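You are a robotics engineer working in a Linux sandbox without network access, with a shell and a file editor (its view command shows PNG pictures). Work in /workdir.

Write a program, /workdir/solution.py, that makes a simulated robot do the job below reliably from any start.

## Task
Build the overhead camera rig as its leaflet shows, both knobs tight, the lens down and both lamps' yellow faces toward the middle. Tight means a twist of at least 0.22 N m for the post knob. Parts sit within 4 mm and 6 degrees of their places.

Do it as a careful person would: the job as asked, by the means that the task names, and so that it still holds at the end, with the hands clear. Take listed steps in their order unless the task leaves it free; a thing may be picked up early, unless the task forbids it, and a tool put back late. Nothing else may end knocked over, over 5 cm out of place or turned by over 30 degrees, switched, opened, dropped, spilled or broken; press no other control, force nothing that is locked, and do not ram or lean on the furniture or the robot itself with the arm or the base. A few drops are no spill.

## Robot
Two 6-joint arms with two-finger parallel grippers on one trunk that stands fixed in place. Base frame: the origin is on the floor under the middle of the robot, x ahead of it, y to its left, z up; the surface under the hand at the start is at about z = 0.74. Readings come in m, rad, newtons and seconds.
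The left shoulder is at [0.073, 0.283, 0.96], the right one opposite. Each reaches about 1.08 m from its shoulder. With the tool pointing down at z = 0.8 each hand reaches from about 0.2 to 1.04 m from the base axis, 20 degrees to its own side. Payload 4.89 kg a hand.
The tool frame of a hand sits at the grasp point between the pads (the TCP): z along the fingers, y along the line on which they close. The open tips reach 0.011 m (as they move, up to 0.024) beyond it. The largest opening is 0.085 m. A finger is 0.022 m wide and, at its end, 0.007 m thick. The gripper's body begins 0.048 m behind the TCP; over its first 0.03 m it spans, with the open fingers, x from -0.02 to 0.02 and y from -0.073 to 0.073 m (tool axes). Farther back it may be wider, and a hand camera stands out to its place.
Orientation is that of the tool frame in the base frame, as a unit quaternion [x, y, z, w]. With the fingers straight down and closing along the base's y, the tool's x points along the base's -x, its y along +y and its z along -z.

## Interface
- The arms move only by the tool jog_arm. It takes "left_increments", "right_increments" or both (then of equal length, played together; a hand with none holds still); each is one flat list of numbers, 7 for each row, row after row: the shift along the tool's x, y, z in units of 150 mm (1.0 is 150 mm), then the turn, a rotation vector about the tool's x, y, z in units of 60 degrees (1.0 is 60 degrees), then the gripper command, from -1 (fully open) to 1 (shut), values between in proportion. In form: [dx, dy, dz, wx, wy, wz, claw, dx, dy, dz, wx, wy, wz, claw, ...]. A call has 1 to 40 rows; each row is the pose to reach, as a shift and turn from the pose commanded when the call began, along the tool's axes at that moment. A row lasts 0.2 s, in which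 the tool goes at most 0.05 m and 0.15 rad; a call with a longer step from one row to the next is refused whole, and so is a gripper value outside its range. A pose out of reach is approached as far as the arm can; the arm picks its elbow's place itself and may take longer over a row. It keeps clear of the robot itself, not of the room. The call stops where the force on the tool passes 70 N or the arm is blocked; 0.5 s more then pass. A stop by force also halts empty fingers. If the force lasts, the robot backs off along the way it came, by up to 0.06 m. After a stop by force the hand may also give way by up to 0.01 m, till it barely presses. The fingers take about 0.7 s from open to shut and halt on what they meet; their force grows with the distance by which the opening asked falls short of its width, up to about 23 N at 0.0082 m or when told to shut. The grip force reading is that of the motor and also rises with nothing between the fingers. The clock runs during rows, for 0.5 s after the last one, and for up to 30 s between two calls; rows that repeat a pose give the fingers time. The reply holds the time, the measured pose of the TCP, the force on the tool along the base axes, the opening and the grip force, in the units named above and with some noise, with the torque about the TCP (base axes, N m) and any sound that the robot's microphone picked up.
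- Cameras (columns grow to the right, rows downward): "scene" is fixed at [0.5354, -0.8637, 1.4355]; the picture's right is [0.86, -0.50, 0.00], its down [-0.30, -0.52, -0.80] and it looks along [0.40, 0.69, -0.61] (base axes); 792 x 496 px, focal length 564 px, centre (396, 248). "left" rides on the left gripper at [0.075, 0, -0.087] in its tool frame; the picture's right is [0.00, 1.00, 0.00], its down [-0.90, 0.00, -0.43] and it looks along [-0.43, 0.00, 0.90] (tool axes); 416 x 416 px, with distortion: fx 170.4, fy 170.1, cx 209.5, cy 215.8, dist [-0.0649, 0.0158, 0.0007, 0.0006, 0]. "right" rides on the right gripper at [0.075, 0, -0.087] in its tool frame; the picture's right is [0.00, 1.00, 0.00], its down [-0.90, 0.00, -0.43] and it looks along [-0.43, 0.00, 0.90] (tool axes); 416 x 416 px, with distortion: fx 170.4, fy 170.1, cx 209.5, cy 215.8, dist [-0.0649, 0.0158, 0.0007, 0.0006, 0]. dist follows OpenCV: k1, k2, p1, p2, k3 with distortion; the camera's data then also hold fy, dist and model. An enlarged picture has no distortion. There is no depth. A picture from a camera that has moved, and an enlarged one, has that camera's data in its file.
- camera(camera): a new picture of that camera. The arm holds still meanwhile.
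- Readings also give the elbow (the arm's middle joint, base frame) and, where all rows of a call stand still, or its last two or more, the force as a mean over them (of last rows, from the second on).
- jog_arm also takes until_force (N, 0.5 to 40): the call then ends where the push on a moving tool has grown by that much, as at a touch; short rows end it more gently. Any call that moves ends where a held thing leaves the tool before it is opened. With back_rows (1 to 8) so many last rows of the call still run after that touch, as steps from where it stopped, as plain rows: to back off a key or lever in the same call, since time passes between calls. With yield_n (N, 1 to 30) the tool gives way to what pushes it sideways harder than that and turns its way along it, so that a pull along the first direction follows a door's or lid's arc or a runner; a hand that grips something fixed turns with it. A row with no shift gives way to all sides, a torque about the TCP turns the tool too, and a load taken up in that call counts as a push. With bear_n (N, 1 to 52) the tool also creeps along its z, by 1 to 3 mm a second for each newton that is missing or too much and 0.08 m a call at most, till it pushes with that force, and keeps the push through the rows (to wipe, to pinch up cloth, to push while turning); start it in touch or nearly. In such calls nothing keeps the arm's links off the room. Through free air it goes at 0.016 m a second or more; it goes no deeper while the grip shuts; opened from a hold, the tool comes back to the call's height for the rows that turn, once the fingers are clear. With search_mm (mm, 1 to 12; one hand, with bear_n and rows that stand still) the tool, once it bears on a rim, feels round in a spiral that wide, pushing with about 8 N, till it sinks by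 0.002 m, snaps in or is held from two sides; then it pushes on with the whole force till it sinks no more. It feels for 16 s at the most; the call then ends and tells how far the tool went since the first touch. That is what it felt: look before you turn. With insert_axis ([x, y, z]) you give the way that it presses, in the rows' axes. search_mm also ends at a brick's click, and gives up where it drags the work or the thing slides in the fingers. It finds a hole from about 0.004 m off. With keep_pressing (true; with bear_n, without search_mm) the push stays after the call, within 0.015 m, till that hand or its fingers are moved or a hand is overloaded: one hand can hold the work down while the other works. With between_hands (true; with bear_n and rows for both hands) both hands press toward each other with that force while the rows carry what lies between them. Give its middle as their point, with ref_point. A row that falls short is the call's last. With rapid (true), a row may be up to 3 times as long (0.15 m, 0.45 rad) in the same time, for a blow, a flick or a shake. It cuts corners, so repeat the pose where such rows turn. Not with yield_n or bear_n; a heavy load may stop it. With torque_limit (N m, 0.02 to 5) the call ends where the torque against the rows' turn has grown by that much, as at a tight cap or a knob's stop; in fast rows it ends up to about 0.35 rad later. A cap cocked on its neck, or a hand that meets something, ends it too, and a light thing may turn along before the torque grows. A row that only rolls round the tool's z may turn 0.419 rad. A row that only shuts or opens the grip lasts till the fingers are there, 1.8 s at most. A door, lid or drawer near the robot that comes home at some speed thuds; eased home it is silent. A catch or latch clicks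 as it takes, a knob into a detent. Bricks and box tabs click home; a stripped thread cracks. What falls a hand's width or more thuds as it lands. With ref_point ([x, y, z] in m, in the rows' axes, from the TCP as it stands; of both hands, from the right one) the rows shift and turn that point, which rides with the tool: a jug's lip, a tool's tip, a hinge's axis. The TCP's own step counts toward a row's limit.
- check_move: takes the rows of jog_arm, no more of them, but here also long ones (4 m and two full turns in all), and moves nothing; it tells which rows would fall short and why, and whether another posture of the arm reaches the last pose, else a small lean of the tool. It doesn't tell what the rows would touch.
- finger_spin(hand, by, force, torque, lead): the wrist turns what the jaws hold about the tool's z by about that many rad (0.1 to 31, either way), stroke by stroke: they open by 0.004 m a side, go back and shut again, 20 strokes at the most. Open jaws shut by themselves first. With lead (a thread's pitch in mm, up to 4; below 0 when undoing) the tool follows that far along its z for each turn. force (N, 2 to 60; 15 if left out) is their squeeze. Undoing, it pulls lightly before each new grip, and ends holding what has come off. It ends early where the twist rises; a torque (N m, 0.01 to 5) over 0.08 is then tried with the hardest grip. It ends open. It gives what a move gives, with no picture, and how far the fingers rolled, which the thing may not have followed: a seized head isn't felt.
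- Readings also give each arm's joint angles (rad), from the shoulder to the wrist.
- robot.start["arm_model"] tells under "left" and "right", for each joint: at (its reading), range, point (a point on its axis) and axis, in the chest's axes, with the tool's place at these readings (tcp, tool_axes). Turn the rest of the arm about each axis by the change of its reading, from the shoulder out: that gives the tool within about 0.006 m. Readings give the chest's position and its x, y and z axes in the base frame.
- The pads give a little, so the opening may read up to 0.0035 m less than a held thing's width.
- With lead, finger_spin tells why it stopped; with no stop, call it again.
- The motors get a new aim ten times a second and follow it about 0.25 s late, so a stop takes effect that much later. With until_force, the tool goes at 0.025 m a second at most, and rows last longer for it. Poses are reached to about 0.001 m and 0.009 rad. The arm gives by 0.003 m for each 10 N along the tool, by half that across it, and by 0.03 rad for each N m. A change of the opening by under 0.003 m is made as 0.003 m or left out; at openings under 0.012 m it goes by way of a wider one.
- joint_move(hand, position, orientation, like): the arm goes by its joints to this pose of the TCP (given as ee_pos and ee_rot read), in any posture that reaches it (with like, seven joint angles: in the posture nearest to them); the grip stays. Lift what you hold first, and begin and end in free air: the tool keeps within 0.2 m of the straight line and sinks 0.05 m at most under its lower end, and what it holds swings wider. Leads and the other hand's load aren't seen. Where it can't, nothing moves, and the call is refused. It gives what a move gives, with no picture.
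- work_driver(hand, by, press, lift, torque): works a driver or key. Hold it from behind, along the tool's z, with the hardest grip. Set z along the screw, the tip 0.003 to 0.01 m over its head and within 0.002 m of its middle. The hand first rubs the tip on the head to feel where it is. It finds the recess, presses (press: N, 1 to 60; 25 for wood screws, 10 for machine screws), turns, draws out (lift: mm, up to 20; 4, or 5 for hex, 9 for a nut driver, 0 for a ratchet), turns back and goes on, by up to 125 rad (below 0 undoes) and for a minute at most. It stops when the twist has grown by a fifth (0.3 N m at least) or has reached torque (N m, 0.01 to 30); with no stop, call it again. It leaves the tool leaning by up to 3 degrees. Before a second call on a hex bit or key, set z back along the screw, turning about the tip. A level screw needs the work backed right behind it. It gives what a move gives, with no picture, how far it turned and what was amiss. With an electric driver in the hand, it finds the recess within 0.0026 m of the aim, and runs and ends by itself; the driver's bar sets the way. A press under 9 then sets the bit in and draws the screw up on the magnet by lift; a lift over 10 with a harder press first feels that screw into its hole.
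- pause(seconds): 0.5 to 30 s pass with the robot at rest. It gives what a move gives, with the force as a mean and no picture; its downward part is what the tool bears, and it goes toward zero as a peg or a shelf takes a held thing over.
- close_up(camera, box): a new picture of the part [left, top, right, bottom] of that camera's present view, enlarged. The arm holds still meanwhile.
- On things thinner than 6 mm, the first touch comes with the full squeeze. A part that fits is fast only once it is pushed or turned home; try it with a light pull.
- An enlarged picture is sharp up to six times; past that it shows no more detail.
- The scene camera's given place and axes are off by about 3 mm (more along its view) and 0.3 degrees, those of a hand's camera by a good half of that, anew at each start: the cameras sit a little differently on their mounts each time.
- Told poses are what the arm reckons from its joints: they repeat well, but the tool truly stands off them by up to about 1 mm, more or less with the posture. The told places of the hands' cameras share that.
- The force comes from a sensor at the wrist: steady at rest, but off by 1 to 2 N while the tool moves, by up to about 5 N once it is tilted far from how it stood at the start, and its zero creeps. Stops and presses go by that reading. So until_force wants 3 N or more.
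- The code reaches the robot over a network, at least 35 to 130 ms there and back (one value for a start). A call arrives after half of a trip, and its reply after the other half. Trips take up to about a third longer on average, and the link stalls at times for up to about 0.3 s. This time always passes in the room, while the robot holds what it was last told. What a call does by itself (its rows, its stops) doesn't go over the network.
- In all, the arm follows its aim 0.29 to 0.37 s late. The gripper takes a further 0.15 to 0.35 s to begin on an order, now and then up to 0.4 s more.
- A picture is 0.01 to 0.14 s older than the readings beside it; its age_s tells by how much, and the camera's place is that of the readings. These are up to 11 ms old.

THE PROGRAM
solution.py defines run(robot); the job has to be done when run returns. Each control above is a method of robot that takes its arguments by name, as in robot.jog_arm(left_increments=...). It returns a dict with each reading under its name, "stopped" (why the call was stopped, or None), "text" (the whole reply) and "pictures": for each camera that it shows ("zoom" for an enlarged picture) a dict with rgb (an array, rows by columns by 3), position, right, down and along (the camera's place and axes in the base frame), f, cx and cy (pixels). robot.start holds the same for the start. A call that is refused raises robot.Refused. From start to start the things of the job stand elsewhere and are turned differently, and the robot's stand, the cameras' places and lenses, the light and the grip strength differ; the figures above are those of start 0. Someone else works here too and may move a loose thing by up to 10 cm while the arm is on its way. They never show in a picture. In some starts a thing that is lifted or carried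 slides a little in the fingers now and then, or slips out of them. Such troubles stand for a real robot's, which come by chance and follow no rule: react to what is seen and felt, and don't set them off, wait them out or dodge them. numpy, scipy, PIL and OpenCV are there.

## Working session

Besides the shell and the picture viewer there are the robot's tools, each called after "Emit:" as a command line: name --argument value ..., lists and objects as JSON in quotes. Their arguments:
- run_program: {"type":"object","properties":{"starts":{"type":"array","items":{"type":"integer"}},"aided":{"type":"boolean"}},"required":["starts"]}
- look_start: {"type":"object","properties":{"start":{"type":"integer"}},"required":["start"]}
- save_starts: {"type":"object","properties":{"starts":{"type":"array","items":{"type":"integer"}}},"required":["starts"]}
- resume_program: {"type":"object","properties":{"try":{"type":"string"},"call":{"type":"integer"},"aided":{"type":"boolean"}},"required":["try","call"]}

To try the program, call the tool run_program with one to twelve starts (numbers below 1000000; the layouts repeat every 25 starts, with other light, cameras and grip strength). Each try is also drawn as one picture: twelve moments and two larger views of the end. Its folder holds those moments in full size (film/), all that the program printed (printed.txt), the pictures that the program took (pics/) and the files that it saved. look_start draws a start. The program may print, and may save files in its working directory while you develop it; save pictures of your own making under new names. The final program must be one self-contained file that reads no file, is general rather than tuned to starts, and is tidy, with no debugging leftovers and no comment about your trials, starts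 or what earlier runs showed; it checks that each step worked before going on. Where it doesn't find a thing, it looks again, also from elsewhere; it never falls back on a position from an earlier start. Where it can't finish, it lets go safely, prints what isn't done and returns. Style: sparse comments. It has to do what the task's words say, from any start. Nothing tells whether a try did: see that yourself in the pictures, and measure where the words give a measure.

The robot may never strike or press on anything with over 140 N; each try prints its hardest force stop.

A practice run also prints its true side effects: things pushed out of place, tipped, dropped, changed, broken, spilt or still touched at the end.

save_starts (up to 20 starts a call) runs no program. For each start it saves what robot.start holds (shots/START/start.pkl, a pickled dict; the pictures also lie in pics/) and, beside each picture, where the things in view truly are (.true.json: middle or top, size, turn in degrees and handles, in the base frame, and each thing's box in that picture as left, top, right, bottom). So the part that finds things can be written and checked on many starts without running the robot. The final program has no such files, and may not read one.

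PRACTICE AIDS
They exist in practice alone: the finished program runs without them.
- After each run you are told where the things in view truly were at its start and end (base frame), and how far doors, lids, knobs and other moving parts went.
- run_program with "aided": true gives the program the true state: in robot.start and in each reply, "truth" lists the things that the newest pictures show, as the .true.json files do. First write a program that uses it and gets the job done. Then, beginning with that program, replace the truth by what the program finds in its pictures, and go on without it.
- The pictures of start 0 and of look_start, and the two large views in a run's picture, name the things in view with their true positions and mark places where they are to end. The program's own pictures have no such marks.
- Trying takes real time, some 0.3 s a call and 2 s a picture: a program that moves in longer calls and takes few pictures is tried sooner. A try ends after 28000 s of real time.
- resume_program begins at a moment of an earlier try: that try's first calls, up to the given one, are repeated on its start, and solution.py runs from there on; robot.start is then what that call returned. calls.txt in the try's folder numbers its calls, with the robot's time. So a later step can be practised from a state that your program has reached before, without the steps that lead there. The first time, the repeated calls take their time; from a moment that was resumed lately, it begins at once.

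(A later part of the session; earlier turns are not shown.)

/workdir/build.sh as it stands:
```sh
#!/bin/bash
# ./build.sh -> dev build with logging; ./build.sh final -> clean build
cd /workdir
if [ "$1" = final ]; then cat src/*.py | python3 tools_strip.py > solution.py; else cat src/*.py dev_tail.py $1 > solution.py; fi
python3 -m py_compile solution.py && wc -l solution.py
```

Emit:
run_program --starts '[210,211,212,213,214,215,216,217,218,219]' --aided true

```text
start 210: the program ran to its end; ended at 1711 s after 963 calls; force stops 0; side effects: none; picture: runs/043_start210/film.png
truly, at the start (base frame, m): rig base middle [0.858, -0.068, 0.76], turned -91.0 degrees; prop dish middle [0.806, -0.315, 0.756], turned -171.0 degrees; cross bar middle [0.715, -0.043, 0.754], turned -90.0 degrees; square post middle [0.719, 0.36, 0.75], turned -100.0 degrees; camera cradle middle [1.032, -0.143, 0.75], turned -36.0 degrees; pocket camera middle [0.671, -0.341, 0.766], turned -49.0 degrees; diffuser hood middle [0.88, 0.299, 0.756], turned 86.0 degrees; microphone middle [1.014, -0.37, 0.773], turned -95.0 degrees; video lamp middle [0.922, 0.176, 0.781], turned -27.0 degrees; microphone windscreen middle [0.953, -0.496, 0.761], turned 130.0 degrees; diffuser hood middle [0.739, 0.187, 0.756], turned 160.0 degrees; square post middle [0.746, 0.28, 0.75], turned -83.0 degrees; video lamp middle [0.646, -0.104, 0.781], turned 82.0 degrees; post knob middle [0.924, -0.339, 0.75], turned 14.0 degrees; post knob middle [0.732, -0.463, 0.75], turned -113.0 degrees
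truly, at the end (base frame, m): rig base middle [0.821, -0.051, 0.76], turned -90.0 degrees; prop dish middle [0.843, -0.051, 0.768], turned 109.0 degrees; cross bar middle [0.674, -0.041, 0.754], turned 90.0 degrees; square post middle [0.841, -0.201, 0.848], turned -90.0 degrees; camera cradle middle [0.826, -0.52, 0.75], turned 0.0 degrees; pocket camera middle [0.671, -0.341, 0.766], turned -49.0 degrees; diffuser hood middle [0.786, 0.055, 0.82], turned 0.0 degrees; microphone middle [1.014, -0.37, 0.773], turned -95.0 degrees; video lamp middle [0.786, 0.055, 0.793], turned 0.0 degrees; microphone windscreen middle [0.953, -0.496, 0.761], turned 130.0 degrees; diffuser hood middle [0.787, -0.155, 0.82], turned 180.0 degrees; square post middle [1.043, -0.161, 0.75], turned -99.0 degrees; video lamp middle [0.786, -0.155, 0.793], turned 180.0 degrees; post knob middle [0.822, 0.22, 0.75], turned 71.0 degrees; post knob middle [0.732, -0.463, 0.75], turned -113.0 degrees; artichoke fritter middle [0.677, 0.61, 0.758], turned -114.0 degrees
Trouble: the dish is not where it was
Trouble: the post has left the fingers
Trouble: the post is not found
Trouble: the post cannot be taken as it lies
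Trouble: the post cannot be taken as it lies
Trouble: the post cannot be taken as it lies
Trouble: the post cannot be taken as it lies
Trouble: the post cannot be taken as it lies
Not done: post, bar, knob, knob, cradle, camera, microphone, windscreen

start 211: the program ran to its end; ended at 2954 s after 1411 calls; force stops 0; side effects: none; picture: runs/043_start211/film.png
truly, at the start (base frame, m): rig base middle [1.008, -0.102, 0.76], turned 179.0 degrees; prop dish middle [0.965, -0.277, 0.756], turned -164.0 degrees; cross bar middle [0.708, -0.035, 0.754], turned -80.0 degrees; square post middle [0.806, 0.37, 0.75], turned -91.0 degrees; camera cradle middle [0.787, -0.305, 0.75], turned -90.0 degrees; pocket camera middle [0.689, -0.293, 0.766], turned 48.0 degrees; diffuser hood middle [0.907, 0.226, 0.756], turned 69.0 degrees; microphone middle [0.668, -0.393, 0.773], turned 64.0 degrees; video lamp middle [0.668, 0.255, 0.781], turned -161.0 degrees; microphone windscreen middle [0.891, -0.388, 0.761], turned 122.0 degrees; diffuser hood middle [0.884, 0.089, 0.756], turned -85.0 degrees; square post middle [0.858, 0.292, 0.75], turned -94.0 degrees; video lamp middle [0.937, 0.426, 0.781], turned -125.0 degrees; post knob middle [0.865, -0.235, 0.75], turned -48.0 degrees; post knob middle [1.067, -0.255, 0.75], turned 81.0 degrees; chili relish pot middle [0.677, 0.56, 0.758], turned -90.0 degrees
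truly, at the end (base frame, m): rig base middle [0.769, 0.049, 0.76], turned 97.0 degrees; prop dish middle [0.75, 0.048, 0.768], turned -132.0 degrees; cross bar middle [0.749, 0.047, 0.936], turned 97.0 degrees; square post middle [0.767, -0.102, 0.848], turned -85.0 degrees; camera cradle middle [0.749, 0.048, 0.942], turned -83.0 degrees; pocket camera middle [0.748, 0.048, 0.944], turned 98.0 degrees; diffuser hood middle [0.79, 0.158, 0.82], turned 7.0 degrees; microphone middle [0.749, 0.093, 1.003], turned 93.0 degrees; video lamp middle [0.816, -0.051, 0.793], turned -173.0 degrees; microphone windscreen middle [0.891, -0.388, 0.761], turned 122.0 degrees; diffuser hood middle [0.816, -0.051, 0.82], turned 7.0 degrees; square post middle [0.73, 0.196, 0.848], turned -85.0 degrees; video lamp middle [0.79, 0.158, 0.793], turned 7.0 degrees; post knob middle [0.767, -0.102, 0.942], turned -73.0 degrees; post knob middle [0.73, 0.196, 0.942], turned 62.0 degrees; chili relish pot middle [0.677, 0.56, 0.758], turned -90.0 degrees
Trouble: the base is not where it was
Trouble: the lamp has left the fingers
Trouble: the knob has left the fingers
Trouble: the microphone has left the fingers
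Trouble: the microphone is not found
Trouble: the microphone is not found
Trouble: the microphone is not found
Trouble: the microphone is not found
Trouble: the microphone is not found
Not done: microphone, windscreen

start 212: the program ran to its end; ended at 2822 s after 1336 calls; force stops 0; side effects: rg mike on the floor; picture: runs/043_start212/film.png
truly, at the start (base frame, m): rig base middle [0.891, -0.183, 0.76], turned -98.0 degrees; prop dish middle [1.072, -0.476, 0.756], turned 5.0 degrees; cross bar middle [0.709, -0.182, 0.754], turned -89.0 degrees; square post middle [0.794, 0.235, 0.75], turned -96.0 degrees; camera cradle middle [0.799, -0.476, 0.75], turned -116.0 degrees; pocket camera middle [1.123, -0.351, 0.766], turned 86.0 degrees; diffuser hood middle [0.947, 0.074, 0.756], turned 0.0 degrees; microphone middle [0.669, -0.555, 0.773], turned 33.0 degrees; video lamp middle [0.728, 0.11, 0.781], turned -158.0 degrees; microphone windscreen middle [0.849, -0.602, 0.761], turned 10.0 degrees; diffuser hood middle [0.79, 0.329, 0.756], turned -69.0 degrees; square post middle [0.804, 0.182, 0.75], turned -88.0 degrees; video lamp middle [0.823, 0.12, 0.781], turned 128.0 degrees; post knob middle [0.662, -0.463, 0.75], turned -87.0 degrees; post knob middle [0.965, -0.551, 0.75], turned 1.0 degrees; chili relish pot middle [0.677, 0.41, 0.758], turned -90.0 degrees
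truly, at the end (base frame, m): rig base middle [0.762, -0.16, 0.76], turned -96.0 degrees; prop dish middle [0.783, -0.162, 0.768], turned 45.0 degrees; cross bar middle [0.783, -0.163, 0.936], turned -96.0 degrees; square post middle [0.766, -0.312, 0.848], turned -98.0 degrees; camera cradle middle [0.782, -0.162, 0.942], turned -96.0 degrees; pocket camera middle [0.782, -0.163, 0.944], turned -96.0 degrees; diffuser hood middle [0.716, -0.26, 0.82], turned -6.0 degrees; microphone middle [0.497, -0.297, 0.011], turned -179.0 degrees; video lamp middle [0.716, -0.261, 0.793], turned 174.0 degrees; microphone windscreen middle [0.849, -0.602, 0.761], turned 10.0 degrees; diffuser hood middle [0.739, -0.053, 0.82], turned -6.0 degrees; square post middle [0.798, -0.013, 0.848], turned -98.0 degrees; video lamp middle [0.739, -0.052, 0.793], turned -7.0 degrees; post knob middle [0.766, -0.312, 0.942], turned -52.0 degrees; post knob middle [0.798, -0.013, 0.942], turned -130.0 degrees; artichoke fritter middle [0.677, 0.58, 0.758], turned -73.0 degrees
Trouble: the knob has left the fingers
Trouble: the microphone has left the fingers
Trouble: the microphone is not found
Trouble: the microphone is not found
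Trouble: the microphone is not found
Trouble: the microphone is not found
Trouble: the microphone is not found
Not done: microphone, windscreen

start 213: the program ran to its end; ended at 1741 s after 948 calls; force stops 0; side effects: none; picture: runs/043_start213/film.png
truly, at the start (base frame, m): rig base middle [0.846, -0.156, 0.76], turned -86.0 degrees; prop dish middle [1.003, -0.393, 0.756], turned -122.0 degrees; cross bar middle [0.714, -0.144, 0.754], turned -89.0 degrees; square post middle [0.871, 0.241, 0.75], turned -74.0 degrees; camera cradle middle [0.778, -0.489, 0.75], turned -168.0 degrees; pocket camera middle [0.704, -0.38, 0.766], turned -7.0 degrees; diffuser hood middle [0.97, 0.085, 0.756], turned 46.0 degrees; microphone middle [0.689, -0.596, 0.773], turned -21.0 degrees; video lamp middle [0.637, -0.094, 0.781], turned 17.0 degrees; microphone windscreen middle [0.94, -0.576, 0.761], turned 92.0 degrees; diffuser hood middle [0.756, 0.078, 0.756], turned -88.0 degrees; square post middle [0.713, 0.172, 0.75], turned -92.0 degrees; video lamp middle [0.659, 0.079, 0.781], turned -84.0 degrees; post knob middle [0.903, -0.517, 0.75], turned 6.0 degrees; post knob middle [0.828, -0.597, 0.75], turned -128.0 degrees; chili relish pot middle [0.677, 0.41, 0.758], turned -90.0 degrees
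truly, at the end (base frame, m): rig base middle [0.793, -0.15, 0.76], turned -84.0 degrees; prop dish middle [0.814, -0.148, 0.768], turned -72.0 degrees; cross bar middle [0.813, -0.148, 0.936], turned -84.0 degrees; square post middle [0.828, -0.297, 0.848], turned -84.0 degrees; camera cradle middle [0.778, -0.489, 0.75], turned -168.0 degrees; pocket camera middle [0.704, -0.38, 0.766], turned -7.0 degrees; diffuser hood middle [0.748, -0.049, 0.82], turned 6.0 degrees; microphone middle [0.689, -0.596, 0.773], turned -21.0 degrees; video lamp middle [0.748, -0.05, 0.793], turned 6.0 degrees; microphone windscreen middle [0.94, -0.576, 0.761], turned 92.0 degrees; diffuser hood middle [0.77, -0.257, 0.82], turned -174.0 degrees; square post middle [0.797, 0.001, 0.848], turned -86.0 degrees; video lamp middle [0.769, -0.258, 0.793], turned -174.0 degrees; post knob middle [0.797, 0.001, 0.942], turned -41.0 degrees; post knob middle [1.189, -0.226, 0.75], turned -8.0 degrees; artichoke fritter middle [0.677, 0.58, 0.758], turned -73.0 degrees
Trouble: the bar has left the fingers
Trouble: the knob has left the fingers
Trouble: the knob cannot be taken as it lies
Trouble: the knob cannot be taken as it lies
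Trouble: the knob cannot be taken as it lies
Trouble: the knob cannot be taken as it lies
Trouble: the knob cannot be taken as it lies
Trouble: the knob cannot be taken as it lies
Not done: knob, cradle, camera, microphone, windscreen

start 214: the program ran to its end; ended at 2326 s after 1125 calls; force stops 0; side effects: none; picture: runs/043_start214/film.png
truly, at the start (base frame, m): rig base middle [0.957, -0.114, 0.76], turned 177.0 degrees; prop dish middle [0.891, -0.3, 0.756], turned -110.0 degrees; cross bar middle [0.707, -0.025, 0.754], turned -90.0 degrees; square post middle [0.835, 0.386, 0.75], turned -75.0 degrees; camera cradle middle [0.782, -0.327, 0.75], turned -82.0 degrees; pocket camera middle [0.682, -0.268, 0.766], turned -89.0 degrees; diffuser hood middle [0.82, 0.172, 0.756], turned -101.0 degrees; microphone middle [0.616, -0.29, 0.773], turned 168.0 degrees; video lamp middle [0.934, 0.205, 0.781], turned 169.0 degrees; microphone windscreen middle [0.665, -0.455, 0.761], turned 28.0 degrees; diffuser hood middle [0.8, 0.044, 0.756], turned 169.0 degrees; square post middle [0.775, 0.296, 0.75], turned -100.0 degrees; video lamp middle [0.747, 0.223, 0.781], turned -94.0 degrees; post knob middle [0.885, -0.411, 0.75], turned -175.0 degrees; post knob middle [0.679, -0.364, 0.75], turned 103.0 degrees; chili relish pot middle [0.677, 0.56, 0.758], turned -90.0 degrees
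truly, at the end (base frame, m): rig base middle [0.87, -0.042, 0.76], turned 97.0 degrees; prop dish middle [0.851, -0.044, 0.768], turned -89.0 degrees; cross bar middle [0.85, -0.045, 0.936], turned 97.0 degrees; square post middle [0.833, 0.105, 0.848], turned -86.0 degrees; camera cradle middle [0.85, -0.045, 0.942], turned -83.0 degrees; pocket camera middle [0.85, -0.044, 0.944], turned 97.0 degrees; diffuser hood middle [0.916, -0.142, 0.82], turned 5.0 degrees; microphone middle [0.837, 0.054, 0.965], turned -170.0 degrees; video lamp middle [0.917, -0.142, 0.793], turned -175.0 degrees; microphone windscreen middle [0.838, 0.054, 0.993], turned 67.0 degrees; diffuser hood middle [0.892, 0.066, 0.82], turned -174.0 degrees; square post middle [0.867, -0.193, 0.848], turned -85.0 degrees; video lamp middle [0.892, 0.066, 0.793], turned 6.0 degrees; post knob middle [0.832, 0.105, 0.942], turned -151.0 degrees; post knob middle [0.867, -0.193, 0.942], turned 143.0 degrees; chili relish pot middle [0.677, 0.56, 0.758], turned -90.0 degrees
Trouble: the hood has left the fingers
Trouble: the bar has left the fingers
Trouble: the camera has left the fingers
The rig is built.

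start 215: the program ran to its end; ended at 1810 s after 869 calls; force stops 0; side effects: none; picture: runs/043_start215/film.png
truly, at the start (base frame, m): rig base middle [0.839, -0.091, 0.76], turned -92.0 degrees; prop dish middle [1.015, -0.137, 0.756], turned -32.0 degrees; cross bar middle [0.704, 0.007, 0.754], turned -83.0 degrees; square post middle [0.769, 0.336, 0.75], turned -90.0 degrees; camera cradle middle [0.666, -0.254, 0.75], turned -72.0 degrees; pocket camera middle [0.964, -0.353, 0.766], turned -96.0 degrees; diffuser hood middle [0.862, 0.163, 0.756], turned -17.0 degrees; microphone middle [1.062, -0.394, 0.773], turned -112.0 degrees; video lamp middle [0.783, 0.154, 0.781], turned 77.0 degrees; microphone windscreen middle [0.651, -0.406, 0.761], turned -112.0 degrees; diffuser hood middle [0.643, 0.244, 0.756], turned 91.0 degrees; square post middle [0.812, 0.281, 0.75], turned -85.0 degrees; video lamp middle [0.894, 0.231, 0.781], turned -5.0 degrees; post knob middle [0.822, -0.406, 0.75], turned 90.0 degrees; post knob middle [0.818, -0.488, 0.75], turned 77.0 degrees; chili relish pot middle [0.677, 0.51, 0.758], turned -90.0 degrees
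truly, at the end (base frame, m): rig base middle [0.838, -0.063, 0.76], turned -84.0 degrees; prop dish middle [0.859, -0.061, 0.768], turned 113.0 degrees; cross bar middle [0.858, -0.062, 0.936], turned -84.0 degrees; square post middle [0.873, -0.211, 0.848], turned -176.0 degrees; camera cradle middle [0.858, -0.062, 0.942], turned 95.0 degrees; pocket camera middle [0.858, -0.062, 0.944], turned -85.0 degrees; diffuser hood middle [0.793, 0.038, 0.82], turned 6.0 degrees; microphone middle [0.868, -0.162, 0.965], turned -87.0 degrees; video lamp middle [0.814, -0.172, 0.793], turned -175.0 degrees; microphone windscreen middle [0.868, -0.162, 0.993], turned -94.0 degrees; diffuser hood middle [0.813, -0.172, 0.82], turned 5.0 degrees; square post middle [0.843, 0.088, 0.848], turned -87.0 degrees; video lamp middle [0.793, 0.038, 0.793], turned 6.0 degrees; post knob middle [0.873, -0.211, 0.942], turned 103.0 degrees; artichoke fritter middle [0.677, 0.61, 0.758], turned -114.0 degrees; chili relish pot middle [0.677, 0.51, 0.758], turned -90.0 degrees
Trouble: the dish has left the fingers
Trouble: the cradle has left the fingers
Trouble: the microphone has left the fingers
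The rig is built.

start 216: the program ran to its end; ended at 1479 s after 787 calls; force stops 0; side effects: none; picture: runs/043_start216/film.png
truly, at the start (base frame, m): rig base middle [0.871, -0.028, 0.76], turned -90.0 degrees; prop dish middle [0.939, -0.31, 0.756], turned -16.0 degrees; cross bar middle [0.741, -0.006, 0.754], turned -90.0 degrees; square post middle [0.926, 0.423, 0.75], turned -114.0 degrees; camera cradle middle [0.716, -0.427, 0.75], turned -113.0 degrees; pocket camera middle [0.787, -0.286, 0.766], turned 141.0 degrees; diffuser hood middle [0.753, 0.254, 0.756], turned 160.0 degrees; microphone middle [0.673, -0.152, 0.773], turned 149.0 degrees; video lamp middle [0.735, 0.431, 0.781], turned -58.0 degrees; microphone windscreen middle [0.944, -0.459, 0.761], turned 121.0 degrees; diffuser hood middle [0.843, 0.23, 0.756], turned -163.0 degrees; square post middle [0.798, 0.326, 0.75], turned -89.0 degrees; video lamp middle [0.951, 0.332, 0.781], turned -143.0 degrees; post knob middle [1.015, -0.166, 0.75], turned 41.0 degrees; post knob middle [0.872, -0.422, 0.75], turned 171.0 degrees; chili relish pot middle [0.727, 0.56, 0.758], turned -90.0 degrees
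truly, at the end (base frame, m): rig base middle [0.821, -0.029, 0.76], turned -90.0 degrees; prop dish middle [0.842, -0.029, 0.768], turned 84.0 degrees; cross bar middle [0.724, 0.068, 0.754], turned -91.0 degrees; square post middle [0.84, -0.179, 0.848], turned -90.0 degrees; camera cradle middle [0.716, -0.427, 0.75], turned -113.0 degrees; pocket camera middle [0.787, -0.286, 0.766], turned 141.0 degrees; diffuser hood middle [0.786, -0.134, 0.82], turned 180.0 degrees; microphone middle [0.673, -0.152, 0.773], turned 149.0 degrees; video lamp middle [0.785, 0.077, 0.793], turned 0.0 degrees; microphone windscreen middle [0.944, -0.459, 0.761], turned 121.0 degrees; diffuser hood middle [0.785, 0.077, 0.82], turned -180.0 degrees; square post middle [0.841, 0.121, 0.848], turned -90.0 degrees; video lamp middle [0.786, -0.133, 0.793], turned -180.0 degrees; post knob middle [0.674, -0.239, 0.75], turned 73.0 degrees; post knob middle [0.872, -0.422, 0.75], turned 171.0 degrees; chili relish pot middle [0.727, 0.56, 0.758], turned -90.0 degrees
Trouble: the dish has left the fingers
Trouble: the bar has left the fingers
Trouble: the bar cannot be taken as it lies
Trouble: the bar cannot be taken as it lies
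Trouble: the bar cannot be taken as it lies
Trouble: the bar cannot be taken as it lies
Trouble: the bar cannot be taken as it lies
Not done: bar, knob, knob, cradle, camera, microphone, windscreen

start 217: the program ran to its end; ended at 2084 s after 990 calls; force stops 0; side effects: none; picture: runs/043_start217/film.png
truly, at the start (base frame, m): rig base middle [0.846, -0.026, 0.76], turned -88.0 degrees; prop dish middle [1.05, -0.308, 0.756], turned -19.0 degrees; cross bar middle [0.719, -0.062, 0.754], turned -90.0 degrees; square post middle [0.73, 0.384, 0.75], turned -101.0 degrees; camera cradle middle [1.006, -0.084, 0.75], turned 81.0 degrees; pocket camera middle [0.645, -0.321, 0.766], turned -111.0 degrees; diffuser hood middle [0.885, 0.37, 0.756], turned 46.0 degrees; microphone middle [0.909, -0.277, 0.773], turned 80.0 degrees; video lamp middle [0.723, 0.212, 0.781], turned -25.0 degrees; microphone windscreen middle [0.631, -0.053, 0.761], turned -118.0 degrees; diffuser hood middle [0.886, 0.221, 0.756], turned 19.0 degrees; square post middle [0.801, 0.3, 0.75], turned -83.0 degrees; video lamp middle [0.98, 0.202, 0.781], turned 109.0 degrees; post knob middle [0.824, -0.259, 0.75], turned -81.0 degrees; post knob middle [0.744, -0.371, 0.75], turned -74.0 degrees; chili relish pot middle [0.677, 0.56, 0.758], turned -90.0 degrees
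truly, at the end (base frame, m): rig base middle [0.823, -0.03, 0.76], turned -90.0 degrees; prop dish middle [0.843, -0.03, 0.768], turned 71.0 degrees; cross bar middle [0.843, -0.03, 0.936], turned -89.0 degrees; square post middle [0.844, -0.18, 0.848], turned -92.0 degrees; camera cradle middle [0.843, -0.03, 0.942], turned -89.0 degrees; pocket camera middle [0.843, -0.03, 0.944], turned -90.0 degrees; diffuser hood middle [0.788, 0.074, 0.82], turned 0.0 degrees; microphone middle [0.844, -0.13, 0.965], turned 80.0 degrees; video lamp middle [0.789, -0.136, 0.793], turned -180.0 degrees; microphone windscreen middle [0.844, -0.13, 0.993], turned -119.0 degrees; diffuser hood middle [0.789, -0.136, 0.82], turned 0.0 degrees; square post middle [0.842, 0.12, 0.848], turned -92.0 degrees; video lamp middle [0.788, 0.074, 0.793], turned 0.0 degrees; post knob middle [0.842, 0.12, 0.942], turned -53.0 degrees; post knob middle [0.843, -0.18, 0.942], turned -51.0 degrees; chili relish pot middle [0.677, 0.56, 0.758], turned -90.0 degrees
Trouble: the lamp has left the fingers
Trouble: the post has left the fingers
Trouble: the knob has left the fingers
The rig is built.

start 218: the program ran to its end; ended at 1980 s after 1113 calls; force stops 0; side effects: rg hood0 on the floor; picture: runs/043_start218/film.png
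truly, at the start (base frame, m): rig base middle [0.859, -0.167, 0.76], turned -97.0 degrees; prop dish middle [0.82, -0.442, 0.756], turned 173.0 degrees; cross bar middle [0.715, -0.193, 0.754], turned -92.0 degrees; square post middle [0.76, 0.27, 0.75], turned -75.0 degrees; camera cradle middle [0.733, -0.559, 0.75], turned -7.0 degrees; pocket camera middle [0.694, -0.44, 0.766], turned 64.0 degrees; diffuser hood middle [0.829, 0.053, 0.756], turned -23.0 degrees; microphone middle [0.685, -0.643, 0.773], turned -15.0 degrees; video lamp middle [0.875, 0.176, 0.781], turned 97.0 degrees; microphone windscreen middle [0.633, -0.23, 0.761], turned 133.0 degrees; diffuser hood middle [0.682, 0.06, 0.756], turned 82.0 degrees; square post middle [0.845, 0.107, 0.75], turned -90.0 degrees; video lamp middle [0.643, -0.16, 0.781], turned -47.0 degrees; post knob middle [0.916, -0.451, 0.75], turned -177.0 degrees; post knob middle [1.009, -0.275, 0.75], turned 156.0 degrees; chili relish pot middle [0.677, 0.41, 0.758], turned -90.0 degrees
truly, at the end (base frame, m): rig base middle [0.772, -0.159, 0.76], turned -96.0 degrees; prop dish middle [0.793, -0.161, 0.768], turned -163.0 degrees; cross bar middle [0.78, 0.2, 0.754], turned 30.0 degrees; square post middle [0.76, 0.27, 0.75], turned -75.0 degrees; camera cradle middle [0.733, -0.559, 0.75], turned -7.0 degrees; pocket camera middle [0.694, -0.44, 0.766], turned 64.0 degrees; diffuser hood middle [0.726, -0.26, 0.82], turned -6.0 degrees; microphone middle [0.685, -0.643, 0.773], turned -15.0 degrees; video lamp middle [0.748, -0.051, 0.793], turned -6.0 degrees; microphone windscreen middle [0.616, -0.206, 0.761], turned -161.0 degrees; diffuser hood middle [0.612, -0.047, 0.016], turned 99.0 degrees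; square post middle [0.705, 0.32, 0.75], turned -90.0 degrees; video lamp middle [0.726, -0.26, 0.793], turned 174.0 degrees; post knob middle [0.916, -0.451, 0.75], turned -177.0 degrees; post knob middle [0.898, -0.34, 0.75], turned 144.0 degrees; artichoke fritter middle [0.677, 0.58, 0.758], turned -73.0 degrees
  return _methods._mean(a, axis=axis, dtype=dtype,
  ret = ret.dtype.type(ret / rcount)
Trouble: the hood has left the fingers
Trouble: the hood is not found
Trouble: the hood is not found
Trouble: the hood is not found
Trouble: the hood is not found
Trouble: the hood is not where it was
Trouble: the hood is not found
Not done: hood, post, post, bar, knob, knob, cradle, camera, microphone, windscreen

start 219: the program ran to its end; ended at 3280 s after 1655 calls; force stops 0; side effects: none; picture: runs/043_start219/film.png
truly, at the start (base frame, m): rig base middle [0.854, -0.075, 0.76], turned -87.0 degrees; prop dish middle [1.104, -0.243, 0.756], turned 66.0 degrees; cross bar middle [0.72, -0.083, 0.754], turned -87.0 degrees; square post middle [0.822, 0.34, 0.75], turned -99.0 degrees; camera cradle middle [0.787, -0.35, 0.75], turned -90.0 degrees; pocket camera middle [0.668, -0.344, 0.766], turned 15.0 degrees; diffuser hood middle [0.818, 0.412, 0.756], turned 167.0 degrees; microphone middle [0.8, -0.48, 0.773], turned -46.0 degrees; video lamp middle [0.641, 0.002, 0.781], turned 112.0 degrees; microphone windscreen middle [0.959, -0.422, 0.761], turned -42.0 degrees; diffuser hood middle [0.735, 0.141, 0.756], turned 95.0 degrees; square post middle [0.8, 0.238, 0.75], turned -76.0 degrees; video lamp middle [0.664, 0.19, 0.781], turned -128.0 degrees; post knob middle [0.737, -0.478, 0.75], turned -139.0 degrees; post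 knob middle [0.953, -0.299, 0.75], turned -150.0 degrees; chili relish pot middle [0.677, 0.51, 0.758], turned -90.0 degrees
truly, at the end (base frame, m): rig base middle [0.823, -0.079, 0.76], turned -84.0 degrees; prop dish middle [0.843, -0.078, 0.768], turned 40.0 degrees; cross bar middle [0.843, -0.077, 0.936], turned -84.0 degrees; square post middle [0.827, 0.072, 0.848], turned 94.0 degrees; camera cradle middle [0.843, -0.077, 0.942], turned 96.0 degrees; pocket camera middle [0.843, -0.076, 0.944], turned -84.0 degrees; diffuser hood middle [0.777, 0.021, 0.82], turned -174.0 degrees; microphone middle [0.853, -0.177, 0.965], turned -24.0 degrees; video lamp middle [0.777, 0.021, 0.793], turned 6.0 degrees; microphone windscreen middle [0.853, -0.177, 0.993], turned -20.0 degrees; diffuser hood middle [0.799, -0.187, 0.82], turned 6.0 degrees; square post middle [0.858, -0.226, 0.848], turned -86.0 degrees; video lamp middle [0.799, -0.187, 0.793], turned -174.0 degrees; post knob middle [0.858, -0.226, 0.942], turned 177.0 degrees; post knob middle [0.827, 0.072, 0.942], turned -114.0 degrees; artichoke fritter middle [0.677, 0.61, 0.758], turned -114.0 degrees
Trouble: the post has left the fingers
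Trouble: the post has left the fingers
Trouble: the post has left the fingers
Trouble: the post is not found
Trouble: the post does not go into its seat
Trouble: the post has left the fingers
Trouble: the bar has left the fingers
Trouble: the knob has left the fingers
Trouble: the knob is not where it was
The rig is built.
```

```bash
cd /workdir
./build.sh final >/dev/null; cat src/60_layout.py
```

```text
# ---------------------------------------------------------------- the leaflet, and where things are to go

LIFT = 0.03
HOVER = 0.014
SAG = 4 * MM
STRETCH = 8 * MM
EASY = 2.2


@dataclass(eq=False)
class Seat:
    kind: Kind
    on: "Seat"
    T: np.ndarray
    part: Part = None
    studs: tuple = ()
    tight: bool = False

    @property
    def done(self):
        return self.part is not None and (self.tight or self.kind.name != "knob")

    def nominal(self, base):
        return base if self.on is None else self.on.nominal(base) @ self.T

    @property
    def rise(self):
        return self.kind.depth * MM + HOVER


def leaflet():
    """The seats in the order of the steps. On the base, x points to the right and y to the back."""
    def seat(name, on, x, y, z, yaw=0):
        seats.append(Seat(KINDS[name], on, flat(x * MM, y * MM, z * MM, yaw * DEG)))
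        return seats[-1]

    seats = []
    base = seat("base", None, 0, 0, 0)
    seat("dish", base, 0, 20, 12)
    lamps = [seat("lamp", base, side * 105, -35, 12, -side * 90) for side in (-1, 1)]
    for lamp in lamps:
        seat("hood", lamp, 0, 0, 52)
    posts = [seat("post", base, side * 150, 20, 12) for side in (-1, 1)]
    bar = seat("bar", base, 0, 20, 182)
    bar.studs = posts
    for post in posts:
        seat("knob", post, 0, 0, 180)
    seat("camera", seat("cradle", bar, 0, 0, 10), 0, 0, -14)
    seat("windscreen", seat("microphone", bar, 100, 0, 10), 0, 0, 40)
    return seats


SOCKETS = np.array([[-150, 20, 28], [150, 20, 28]]) * MM
SIDES = (1, -1)
PUSHERS = np.array([pose(rot(heading * DEG * Z) @ rot(-pitch * DEG * Y) @ DOWN @ rot(roll * DEG * Z))
                    for heading in range(-50, 51, 10) for pitch in (20, 40, 50, 58, 66) for roll in range(-150, 151, 30)])


def shoulder_distance(points):
    return np.min([norm((points - shoulder(side))[..., :2]) for side in SIDES], axis=0)


def is_upright(tools):
    return tools[..., 2, 2] < -0.999


def gap_between(part, others):
    balls = part.kind.shape.balls
    return gap_to_parts(apply(part.T, balls[:, :3]), balls[:, 3], others)


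def gap_to_lane(part, lane):
    balls = part.kind.shape.balls
    local = np.abs(apply(inverse(lane), apply(part.T, balls[:, :3]))[..., :2])
    gaps = (norm(np.maximum(local - [0.17, 0.07], 0)) - balls[:, 3]).min(1)
    return min(gaps[-1] - (6 * MM if part.kind.name == "bar" else 0), gaps.min() + 6 * MM)


@dataclass
class Staging:
    cost: float = np.inf
    carries: list = ()
    place: np.ndarray = None


@dataclass
class Nudge:
    """The tool comes to the start, goes on till it touches a part, and makes the swing with that."""
    cost: float = np.inf
    side: int = 0
    start: np.ndarray = None
    touch: np.ndarray = None
    swing: np.ndarray = None


class Layout:
    """What stands where, and plans that follow from that."""

    def __init__(self):
        self.table = Table()
        self.parts = []
        self.seats = leaflet()
        self.traces = {}
        self.lane = []

    @property
    def base(self):
        return self.seats[0].part

    @property
    def site(self):
        """Where the base is to stand: at the end of its lane while it has yet to slide along that."""
        return self.lane[-1] if len(self.lane) else self.base.T

    @property
    def rig(self):
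        return [seat.part for seat in self.seats if seat.part]

    @property
    def loose(self):
        return [part for part in self.parts if part not in self.rig]

    @property
    def missing(self):
        return [kind for kind in KINDS.values() for _ in range(kind.count - sum(p.kind is kind for p in self.parts))]

    def seat_for(self, part):
        """The open seat of a part's kind that its twin serves worst."""
        twins = [other for other in self.loose if other.kind is part.kind and other is not part]
        seats = [seat for seat in self.seats[::-1] if seat.kind is part.kind and not seat.part]
        return max(seats, key=lambda seat: any(self.direct(twin, seat).cost > 2 for twin in twins))

    def besides(self, part):
        return [other for other in self.parts if other is not part]

    def forget(self, part):
        self.parts = self.besides(part)
        self.traces[part.kind] = part.middle

    def move(self, part, T):
        """Gives a part a new pose, and with it all that is mounted on it."""
        for seat in self.seats:
            if seat.part and seat.on and seat.on.part is part:
                self.move(seat.part, T @ inverse(part.T) @ seat.part.T)
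        part.T = trued(T)

    def at_step(self, seat, part):
        """The rig and the other loose parts as they will stand when it is this seat's turn."""
        earlier = self.seats[:self.seats.index(seat)]
        gone = [kind for kind in KINDS.values() if all(s in earlier for s in self.seats if s.kind is kind)]
        rig = [Part(s.kind, s.nominal(self.site)) for s in self.seats if s in earlier or s.part]
        return rig, [other for other in self.loose if other is not part and other.kind not in gone]

    def takes(self, part, T, parts, allowed=None):
        return {side: access(side, part.kind, T, LIFT, self.table, parts, stretch=STRETCH,
                             allowed=None if allowed is None else np.isfinite(allowed[side].costs)) for side in SIDES}

    def effort(self, part, T, parts):
        return min((take.costs + grips_of(part.kind).costs).min() for take in self.takes(part, T, parts).values())

    def puts(self, seat, rig, loose):
        supports = [part for part in rig if part.kind is seat.on.kind]
        allowed = is_upright(grips_of(seat.kind).poses) if seat.kind.name == "knob" else None
        return {side: access(side, seat.kind, seat.nominal(self.site), seat.rise, self.table, rig + loose, supports, allowed)
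                for side in SIDES}

    @staticmethod
    def carry(kind, takes, puts):
        return min((best_carry(side, kind, takes[side], puts[side]) for side in SIDES), key=lambda carry: carry.cost)

    def direct(self, part, seat):
        rig, loose = self.at_step(seat, part)
        puts = self.puts(seat, rig, loose)
        return self.carry(part.kind, self.takes(part, part.T, rig + loose, puts), puts)

    def order_twins(self):
        """Of two like seats, the one farther from the parts comes first, so that the other is not in the way."""
        def rank(seat):
            places = [part.middle for part in self.parts if part.kind is seat.kind]
            return list(KINDS).index(seat.kind.name), -norm(seat.nominal(self.base.T)[:3, 3] - np.mean(places, axis=0))
        self.seats = sorted(self.seats, key=rank)

    def pairing(self, kind):
        """The open seats of a kind, each with the loose part that suits it best and the direct carry."""
        seats = [seat for seat in self.seats if seat.kind is kind and not seat.part]
        parts = [part for part in self.loose if part.kind is kind]
        carries = {(seat, part): self.direct(part, seat) for seat in seats for part in parts}
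        order = min(itertools.permutations(parts), key=lambda order: sum(
            min(carries[pair].cost, 4) * weight for pair, weight in zip(zip(seats, order), (1.05, 1))))
        return [(seat, part, carries[seat, part]) for seat, part in zip(seats, order)]

    def shut_in(self, part, seat):
        """Whether the rig will be in the way of the hand that fetches a part when its turn comes."""
        if part.middle[0] > self.base.middle[0] and self.direct(part, seat).cost > 2:
            return True
        return self.effort(part, part.T, sum(self.at_step(seat, part), [])) > 1.5

    def free_places(self, part, goal, parts, rest):
        """Poses on the table with room round them, the handiest first."""
        kind, parts = part.kind, parts + [Part(self.base.kind, T) for T in self.lane[::2]]
        spots = np.array(list(itertools.product(np.arange(0.63, 1.0, 0.015), np.arange(-0.62, 0.5, 0.02))))
        turns = kind.turns if abs(rot(rest)[2, 2]) > 0.9 else 1
        yaws = [0.0] if turns > 4 else np.arange(0, 2 * np.pi / turns, np.pi / 6)
        turned = twist(np.outer(yaws, [0, 0, 0, 0, 0, 1])) @ kind.resting(rest)
        places = shifted(np.tile(turned, (len(spots), 1, 1)), np.repeat(np.c_[spots, np.full(len(spots), TABLE)], len(yaws), 0))
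        balls = kind.shape.balls[::1 + len(kind.shape.balls) // 50]
        centres = apply(places, np.vstack([balls[:, :3], kind.shape.corners[:4]]))
        radii = np.r_[balls[:, 3], np.zeros(4)]
        middles = apply(places, kind.middle[None])[:, 0]
        keep = self.table.covers(centres, 8 * MM).all(1) & (shoulder_distance(middles) < 0.9)
        places, centres, middles = places[keep], centres[keep], middles[keep]
        room = np.minimum(gap_to_parts(centres, radii, parts), self.table.clutter(centres).min(1) - 0.02)
        costs = 25 * np.maximum(0.05 - room, 0) + 0.7 * norm(middles - part.middle) + 0.7 * norm(middles - goal[:3, 3])
        costs += 5 * np.maximum(0.67 - middles[:, 0], 0) + 5 * np.maximum(shoulder_distance(middles) - 0.8, 0)
        costs[room < 0.014] = np.inf
        while len(costs) and np.isfinite(costs.min()):
            k = costs.argmin()
            there = Part(kind, places[k])
            if gap_between(there, parts) < 0.014 or (len(self.lane) and gap_to_lane(there, self.lane) < 0.018):
                costs[k] = np.inf
                continue
            yield costs[k], places[k]
            alike = np.sum(places[:, :3, :3] * places[k, :3, :3], axis=(1, 2)) > 2.9
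            costs[(norm(middles - middles[k]) < 0.05) & alike] = np.inf
            costs += 0.15 * alike + 0.15 * (norm(middles - middles[k]) < 0.05)

    def staging(self, part, seat, keep_out=()):
        """The cheapest way to set a part down out of the way, lying so that it can later go to its seat."""
        rig, loose = self.at_step(seat, part)
        kind, now = part.kind, self.besides(part)
        takes, puts = self.takes(part, part.T, now), self.puts(seat, rig, loose)
        best = Staging()
        if not any(np.isfinite(take.costs).any() for take in takes.values()):
            return best
        rests = [(rest, 1) for rest in kind.rests[:kind.rest_of(part.T) + 1]]
        for rest, hands in rests[:1] + [(kind.rests[0], 2)] * (len(rests) > 1) + rests[1:]:
            usual = rest is kind.rests[0]
            places = self.free_places(part, seat.nominal(self.site), [*now, *keep_out], rest)
            for tried, (cost, place) in enumerate(itertools.islice(places, 8 if hands == 2 else 60 if usual else 24)):
                if best.cost < hands ** 2 + 0.15 * tried:
                    break
                lands = self.takes(part, shifted(place, Z * SAG * (not usual)), now, takes if hands == 1 else None)
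                carries = [self.carry(kind, takes, lands)] if hands == 1 else self.handover(part, takes, lands)
                cost += sum(carry.cost for carry in carries) if carries else np.inf
                if cost < best.cost:
                    later = self.carry(kind, self.takes(part, place, rig + loose, puts), puts).cost
                    best = min(best, Staging(cost + (later if usual else min(later, 4)), carries, place), key=lambda way: way.cost)
            if best.carries:
                break
        return best

    def handover(self, part, takes, lands):
        """Two carries that turn a part over: one hand lifts it, and the other takes it from that in the air."""
        grips, back = grips_of(part.kind), inverse(part.T)
        pairs = []
        for side in SIDES:
            first, second = grips.costs + takes[side].costs, grips.costs + lands[-side].costs
            for i, j, turn in itertools.product(cheapest(first, 24), cheapest(second, 40), part.kind.symmetries[:6]):
                given, taken = back @ takes[side].tools[i], turn @ grips.poses[j]
                if -0.8 < given[:3, 2] @ taken[:3, 2] < 0.5:
                    pairs.append((first[i] + second[j], side, i, j, given, taken))
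        fitting = (pair for pair in sorted(pairs, key=lambda pair: pair[0])
                   if hands_pass(pair[4], grips.widths[pair[2]], pair[5], grips.widths[pair[3]]))
        for cost, side, i, j, given, taken in itertools.islice(fitting, 8):
            T = meeting(part.kind, {side: given, -side: taken}, self.table, self.besides(part))
            if T is not None:
                return [Carry(cost, side, grips.widths[i], takes[side].tools[i], takes[side].openings[i], T @ given),
                        Carry(1.0, -side, grips.widths[j], T @ taken, grips.widths[j] + SLACKS[1], lands[-side].tools[j])]
        return []

    def hindrances(self, part, seat):
        """Small groups of loose parts that may be what bars the grips on a part, or takes up the room for it."""
        others = [other for other in self.loose if other is not part]
        free, *with_each = (np.concatenate([take.costs for take in self.takes(part, part.T, self.rig + group).values()])
                            for group in [[]] + [[other] for other in others])
        hems = [{other for other, costs in zip(others, with_each) if np.isinf(costs[k])} for k in cheapest(free, 60)]
        hems += [{other for other in others if gap_between(part, [other]) < gap} for gap in (0.01, 0.025, FAR)]
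        places = itertools.islice(self.free_places(part, seat.nominal(self.site), self.rig, part.kind.rests[0]), 60)
        crowds = [{other for other in others if gap_between(Part(part.kind, T), [other]) < 0.03} for _, T in places]
        groups = dict.fromkeys(tuple(other for other in others if other in hem | crowd) for hem in hems for crowd in [set(), *crowds])
        return sorted(filter(None, groups), key=len)[:10] if np.isfinite(free).any() else []

    def clearing(self, part):
        """A loose part that keeps a part from being moved, with a way to set it down elsewhere."""
        seat = self.seat_for(part)
        for group in self.hindrances(part, seat):
            thinned = copy(self)
            thinned.parts = [other for other in self.parts if other not in group]
            place = thinned.staging(part, seat).place
            for other in group if place is not None else ():
                keep_out = [Part(part.kind, place), Part(self.base.kind, flat(*part.middle))]
                staging = self.staging(other, self.seat_for(other), keep_out)
                if staging.carries:
                    return other, staging
        return part, Staging()

    def turns_to_take(self, part, pivot, sense):
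        """The steps by which a part has to swing about a pivot before it can be taken, if the way is free."""
        others, swings = self.besides(part), []
        for angle in np.arange(1, 11) * sense * 11 * DEG:
            swings.append(flat(*pivot, angle) @ flat(*-pivot))
            there = Part(part.kind, swings[-1] @ part.T)
            if gap_between(there, others) < min(0.01, gap_between(part, others)) or not self.table.covers(there.middle[None], 0.025)[0]:
                break
            if self.effort(part, there.T, others) < EASY:
                return swings
        return []

    def nudge(self, part):
        """The best push with shut fingers on an end of a part that turns it toward where it can be taken."""
        core, balls, best = part.kind.shape.core, hand_balls(0), Nudge()
        middle, tips = apply(part.T, core.middle), balls[balls[:, 3] < 0.005, :3]
        halves = sorted((part.T[:3, :3] * core.half).T * [1, 1, 0], key=norm)[1:]
        if self.effort(part, part.T, self.besides(part)) < EASY:
            return best
        for (along, across), end, sense in itertools.product((halves, halves[::-1]), (1, -1), (1, -1)):
            out, lever = end * unit(along), max(norm(along) - 9 * MM, 6 * MM)
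            swings = self.turns_to_take(part, middle - out * (0.4 * norm(halves[1])) ** 2 / lever, sense)
            if not swings:
                continue
            way = sense * np.cross(Z, out)
            spot = middle + lever * out - norm(across) * way
            touches = shifted(PUSHERS, spot - 0.03 * way - tip(0) * PUSHERS[:, :3, 2])
            lowest = apply(touches, tips)[..., 2].min(1) - 3.5 * MM
            touches[:, 2, 3] += max(middle[2] - 6 * MM, TABLE + 3 * MM) - lowest
            for _ in range(4):
                touches = shifted(touches, np.outer(gap_to_parts(apply(touches, balls[:, :3]), balls[:, 3], [part]), way))
            short = ((spot - apply(touches, tips)) @ way).min(1)
            starts = shifted(touches, -0.01 * way)
            for side, (done, swing) in itertools.product(SIDES, enumerate(swings[:2])):
                costs = len(swings) - done + np.where(short < 0.018, 30 * short, np.inf)
                for tools, parts in ((starts, self.parts), (swing @ touches, self.besides(part))):
                    costs += 0.3 * tool_access(side, tools, np.zeros(len(tools)), 0.0, self.table, parts, stretch=STRETCH, slacks=[0])[0]
                k = costs.argmin()
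                best = min(best, Nudge(costs[k], side, starts[k], touches[k], swing), key=lambda nudge: nudge.cost)
        return best

    def base_way(self, awkward):
        """Poses through which to slide the base so that its knobs come within reach, and what lies in that way."""
        start = pulled = self.base.T
        along = start[:3, 0] * -np.sign(start[0, 0])
        while shoulder_distance(apply(pulled, SOCKETS)).max() > 0.985 and abs(along[0]) > 0.5:
            pulled = shifted(pulled, 0.02 * along)
        yaws = [turn + tilt * DEG for turn in (np.pi / 2, -np.pi / 2) for tilt in (-6, 0, 6)
                if abs(wrap(turn - yaw_of(start))) < 2.1]
        goals = np.array([start] + [flat(x, y, start[2, 3], yaw) for x in np.arange(0.74, 0.88, 0.01)
                                    for y in np.arange(-0.16, 0.13, 0.01) for yaw in yaws])
        knobs = apply(goals, SOCKETS)
        goals = goals[(shoulder_distance(knobs).max(1) < 0.853) & (shoulder_distance(knobs.mean(1)) < 0.88)]
        outline = np.c_[rectangle(170, 70, 6) * MM]
        options = []
        for goal in goals:
            way = np.concatenate([between(start, pulled, np.linspace(0, 1, 4)), between(pulled, goal, np.linspace(0, 1, 9))])
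            corners = apply(way, outline)
            if self.table.covers(corners, 5 * MM).all() and self.table.clutter(corners).min() > 0.012:
                travel = norm(corners[-1] - corners[0]).max()
                gaps = [gap_to_lane(part, way) for part in self.loose] if travel > MM else []
                blockers = [part for part, gap in zip(self.loose, gaps) if gap < 0.014]
                tight = sum(30 * (0.03 - gap) for gap in gaps if 0.014 <= gap < 0.03)
                strain = 50 * max(0.0, shoulder_distance(apply(goal, SOCKETS)).max() - 0.845)
                moves = sum(1 + 0.5 * (part.kind.name == "bar") + 2 * (part in awkward) for part in blockers)
                options.append((moves + 4 * travel + tight + strain, pulled, way, blockers))
        if not options:
            raise Trouble("the base cannot be brought within reach")
        return min(options, key=lambda option: option[0])[1:]

    def socket_grips(self, side, socket, way):
        """Tool poses along the way, and what each grip costs up to each of its poses."""
        grips = make_grips(self.base.kind.shape, [Pinch(SOCKETS[socket] / MM, axis, 30.8, (9, 5)) for axis in (X, Y)])
        tools = way[:, None] @ grips.poses
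        costs, openings = (values.reshape(tools.shape[:2]) for values in tool_access(
            side, tools.reshape(-1, 4, 4), np.tile(grips.widths, len(way)), 0.0, self.table, self.besides(self.base)))
        roll = solve_joints(side, tools)[0][..., 5]
        costs[1:][np.abs(np.diff(roll, axis=0)) > 1] = np.inf
        return tools, np.maximum.accumulate(costs + grips.costs, axis=0), openings

    def drag(self, goal, hands):
        """For the longest stretch toward the goal that one hold allows: each side's tool poses and openings."""
        way = between(self.base.T, goal, np.linspace(0, 1, 7))
        grips = {key: self.socket_grips(*key, way) for key in itertools.product(SIDES, (0, 1))}
        teams = [((1, 0), (-1, 1)), ((1, 1), (-1, 0))] if hands == 2 else [(key,) for key in grips]
        for last in range(len(way) - 1, 0, -1):
            options = []
            for team in teams:
                for choice in itertools.product(*[cheapest(grips[key][1][last], 8) for key in team]):
                    cost = sum(grips[key][1][last, k] for key, k in zip(team, choice))
                    options.append((cost, {key[0]: (grips[key][0][:last + 1, k], grips[key][2][:last + 1, k])
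                                           for key, k in zip(team, choice)}))
            for cost, holds in sorted(options, key=lambda option: option[0]):
                bodies = [arm_balls(side, solve_joints(side, np.concatenate([tools, backed(tools)]))[0], hand_balls(60))
                          for side, (tools, _) in holds.items()]
                if hands == 1 or gap_to_balls(*bodies[0], *bodies[1]).min() > 0.03:
                    return way[:last + 1], holds
        raise Trouble("the base cannot be taken by its sockets")
```

```bash
cd /workdir && cat tools_fits.py | head -50; cat exp/round.py | head -30; for s in 210 216 213 211; do echo "== $s"; grep -A14 "DROP" runs/043_start$s/log.txt | grep -v "at seat\|base seen\|dish seen" | sed 's/np.float64//g; s/array//g' | cut -c1-200 | tail -9; done
```

```text
"""python tools_fits.py RUNDIR out.png [calls...]  -> sheet of logged fits (call = its last picture; suffix r = raw, p = prior)"""
import sys
from dev_common import *
def load_run(folder):
    D=pickle.load(open(folder+'/fits.pkl','rb'))
    files=sorted(glob.glob(folder+'/pics/*_zoom.png'),key=lambda f:int(f.split('/')[-1].split('_')[0]))
    class Lazy(dict):
        def __missing__(self,n):
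            d=D['views'][n]; v=View.__new__(View); v.__dict__.update(d); v.rgb=cv2.imdecode(d['rgb'],1) if 'rgb' in d else cv2.imread(files[d['index']])[...,::-1].copy(); v.labels=None; v.floor=None
            v.blinds=[(hand_shape(round(v.width)),v.tool)]; self[n]=v; return v
    D['view']=Lazy()
    for e in D['fits']:
        e['shape']=KINDS[e['kind']].shape; e['bodies']=[(KINDS[n].shape,U) for n,U in e['others'] if n]
    return D
def load_layout(state):
    L=Layout(); cells=L.table.cells; L.table.__dict__.update(state['table']); L.table.cells=cells; L.table.gaps=L.table.gaps.astype(float)
    L.parts=[Part(KINDS[n],T,s,a) for n,T,s,a in state['parts']]; seats=[]
    for n,T,k in state['seats']:
        seat=next(s for s in L.seats if s.kind.name==n and norm(s.nominal(np.eye(4))[:3,3]-T[:3,3])<.01); seats.append(seat)
        seat.part=None if k is None else L.parts[k]
    L.seats=seats
    return L
def show(v,e,size=620,raw=False,T=None):
    scale=size/v.size[0]
    im=cv2.resize((255*(v.rgb/255.)**0.7).astype(np.uint8),None,fx=scale,fy=scale,interpolation=cv2.INTER_CUBIC)
    if not raw:
        T=e['fit'] if T is None else T
        P,t=visible_edges(e['shape'],T,v,e['bodies'])
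        if len(P):
            uv,n=project_edges(v,T,P,t);o,w=match_edges(v,uv,n,1.0)
            for (a,b),ww in zip((uv+.5)*scale-.5,w): cv2.circle(im,(int(round(a*8)),int(round(b*8))),6,(0,255,0) if ww>.4 else (255,0,255),-1,cv2.LINE_AA,3)
    label=f"{v.number} {e['why']} {e['kind']} {e['score']:.2f}" if e else str(v.number)
    cv2.putText(im,label,(4,16),0,.5,(255,255,255),3);cv2.putText(im,label,(4,16),0,.5,(0,0,0),1)
    return im
def grid(ims,cols,out):
    h=max(i.shape[0] for i in ims);w=max(i.shape[1] for i in ims)
    S=np.zeros((h*(-(-len(ims)//cols)),w*cols,3),np.uint8)
    for k,i in enumerate(ims): S[k//cols*h:k//cols*h+i.shape[0],k%cols*w:k%cols*w+i.shape[1]]=i
    cv2.imwrite(out,S[...,::-1])
if __name__=='__main__':
    import os
    if os.path.exists(sys.argv[2]): os.remove(sys.argv[2])
    items=[]; runs={}
    for a in sys.argv[3:]:
        folder=sys.argv[1]
        if ':' in a: s,a=a.split(':'); folder+='_start'+s
        D=runs[folder]=runs.get(folder) or load_run(folder)
        c=int(''.join(ch for ch in a if ch.isdigit()))
        es=[e for e in D['fits'] if c-2<=e['call']<=c]
        if not es: print('none',a); continue
"""round.py RUN call x y z [more...] -> the closest survey pictures of a spot in the survey that follows the call"""
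import sys; sys.path.insert(0,'/workdir')
from tools_fits import *
ims=[]
for spec in sys.argv[1:]:
    run,call,spot,n=spec.split(':'); D=load_run('/workdir/runs/'+run); spot=np.array([[float(v) for v in spot.split(',')]])/1000
    a=next(k for k,s in enumerate(D['surveys']) if s[0]>int(call)); vs=[D['view'][n] for n in D['surveys'][a]+D['surveys'][a+1]]
    best=sorted([v for v in vs if v.inside(v.project(spot),40)[0] and not v.hidden(spot)[0]],key=lambda v:norm(v.eye-spot[0])/v.f[0])[:int(n)]
    ims+=[show(v,None,380,True) for v in best]
grid(ims,4,'/tmp/a.png')
== 210
[453] DROP post 18 28 low 197 [ 932.3 -144.5  936.8]
[454] TEXT ['heard: thud']
[457] PRINT Trouble: the post has left the fingers
[505] rough []
[511] found []
== 216
--
[508] DROP bar 9 21 low 228 [722.7  66.3 967.6]
[509] TEXT ['heard: thud']
[512] PRINT Trouble: the bar has left the fingers
[561] rough [('bar', (0.71), ([725.4,  67.7, 754.7]), ([-0., -0.,  1.]))]
[570] found [('bar', (0.65), ([725.2,  67.9, 754.7]), ([-0.,  0.,  1.]))]
[570] STAGE bar inf
[570] CLEAR bar
[570] PRINT Trouble: the bar cannot be taken as it lies
== 213
[603] DROP knob 13 23 low 256 [ 882.6 -240.3  996.3]
[604] TEXT ['heard: thud']
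[607] PRINT Trouble: the knob has left the fingers
[656] rough [('knob', (0.39), ([1192.2, -224.8,  751.4]), ([-0., -0.,  1.]))]
[666] found [('knob', (0.39), ([1192.2, -224.8,  751.4]), ([-0., -0.,  1.]))]
[666] MOUNT knob 0.26 -1 lean [0, 0] t 1148.8
[672]   fixed post 0.7 68 [-0.1  0.2 -0.3  1.1  0.6 -1.5] [0.1 0.1 0.4]
[676]   loose knob [(0.49)] [-0.7 -0.1 -0.6  0.  -0.   0.4]
[678]   last 0.65 134
== 211
[680]   load  [(0.51), (0.58), (0.58)] [ 0.1  0.1  0.2  3.2 -0.3  5.5] 0.0382
--
[862] DROP microphone 18 23 low 273 [ 749.    91.9 1013.2]
[866] PRINT Trouble: the microphone has left the fingers
[915] rough []
[924] found []
[969] rough []
[978] found []
[978] PRINT Trouble: the microphone is not found
```

```bash
cd /workdir && python3 exp/round.py 043_start210:457:1043,-161,750:4 043_start211:866:749,93,1003:4 2>&1 | tail -3; grep -n "found\|Trouble" runs/043_start210/log.txt | sed 's/np.float64//g; s/array//g' | cut -c1-160 | sed -n 4,14p
```

```text
121:[457] PRINT Trouble: the post has left the fingers
129:[511] found []
137:[563] found []
152:[605] PRINT Trouble: the post is not found
158:[654] found [('post', (0.57), ([1049. , -161.5,  748.2]), ([-1.,  0., -0.]))]
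162:[654] PRINT Trouble: the post cannot be taken as it lies
168:[708] found [('post', (0.65), ([1049.9, -162.3,  746.1]), ([-1.,  0.,  0.]))]
172:[708] PRINT Trouble: the post cannot be taken as it lies
179:[758] found [('post', (0.54), ([1047. , -161.6,  749.5]), ([-1.,  0.,  0.]))]
205:[862] PRINT Trouble: the post cannot be taken as it lies
212:[912] found [('post', (0.6), ([1048.3, -162.1,  746. ]), ([-1.,  0.,  0.]))]
```

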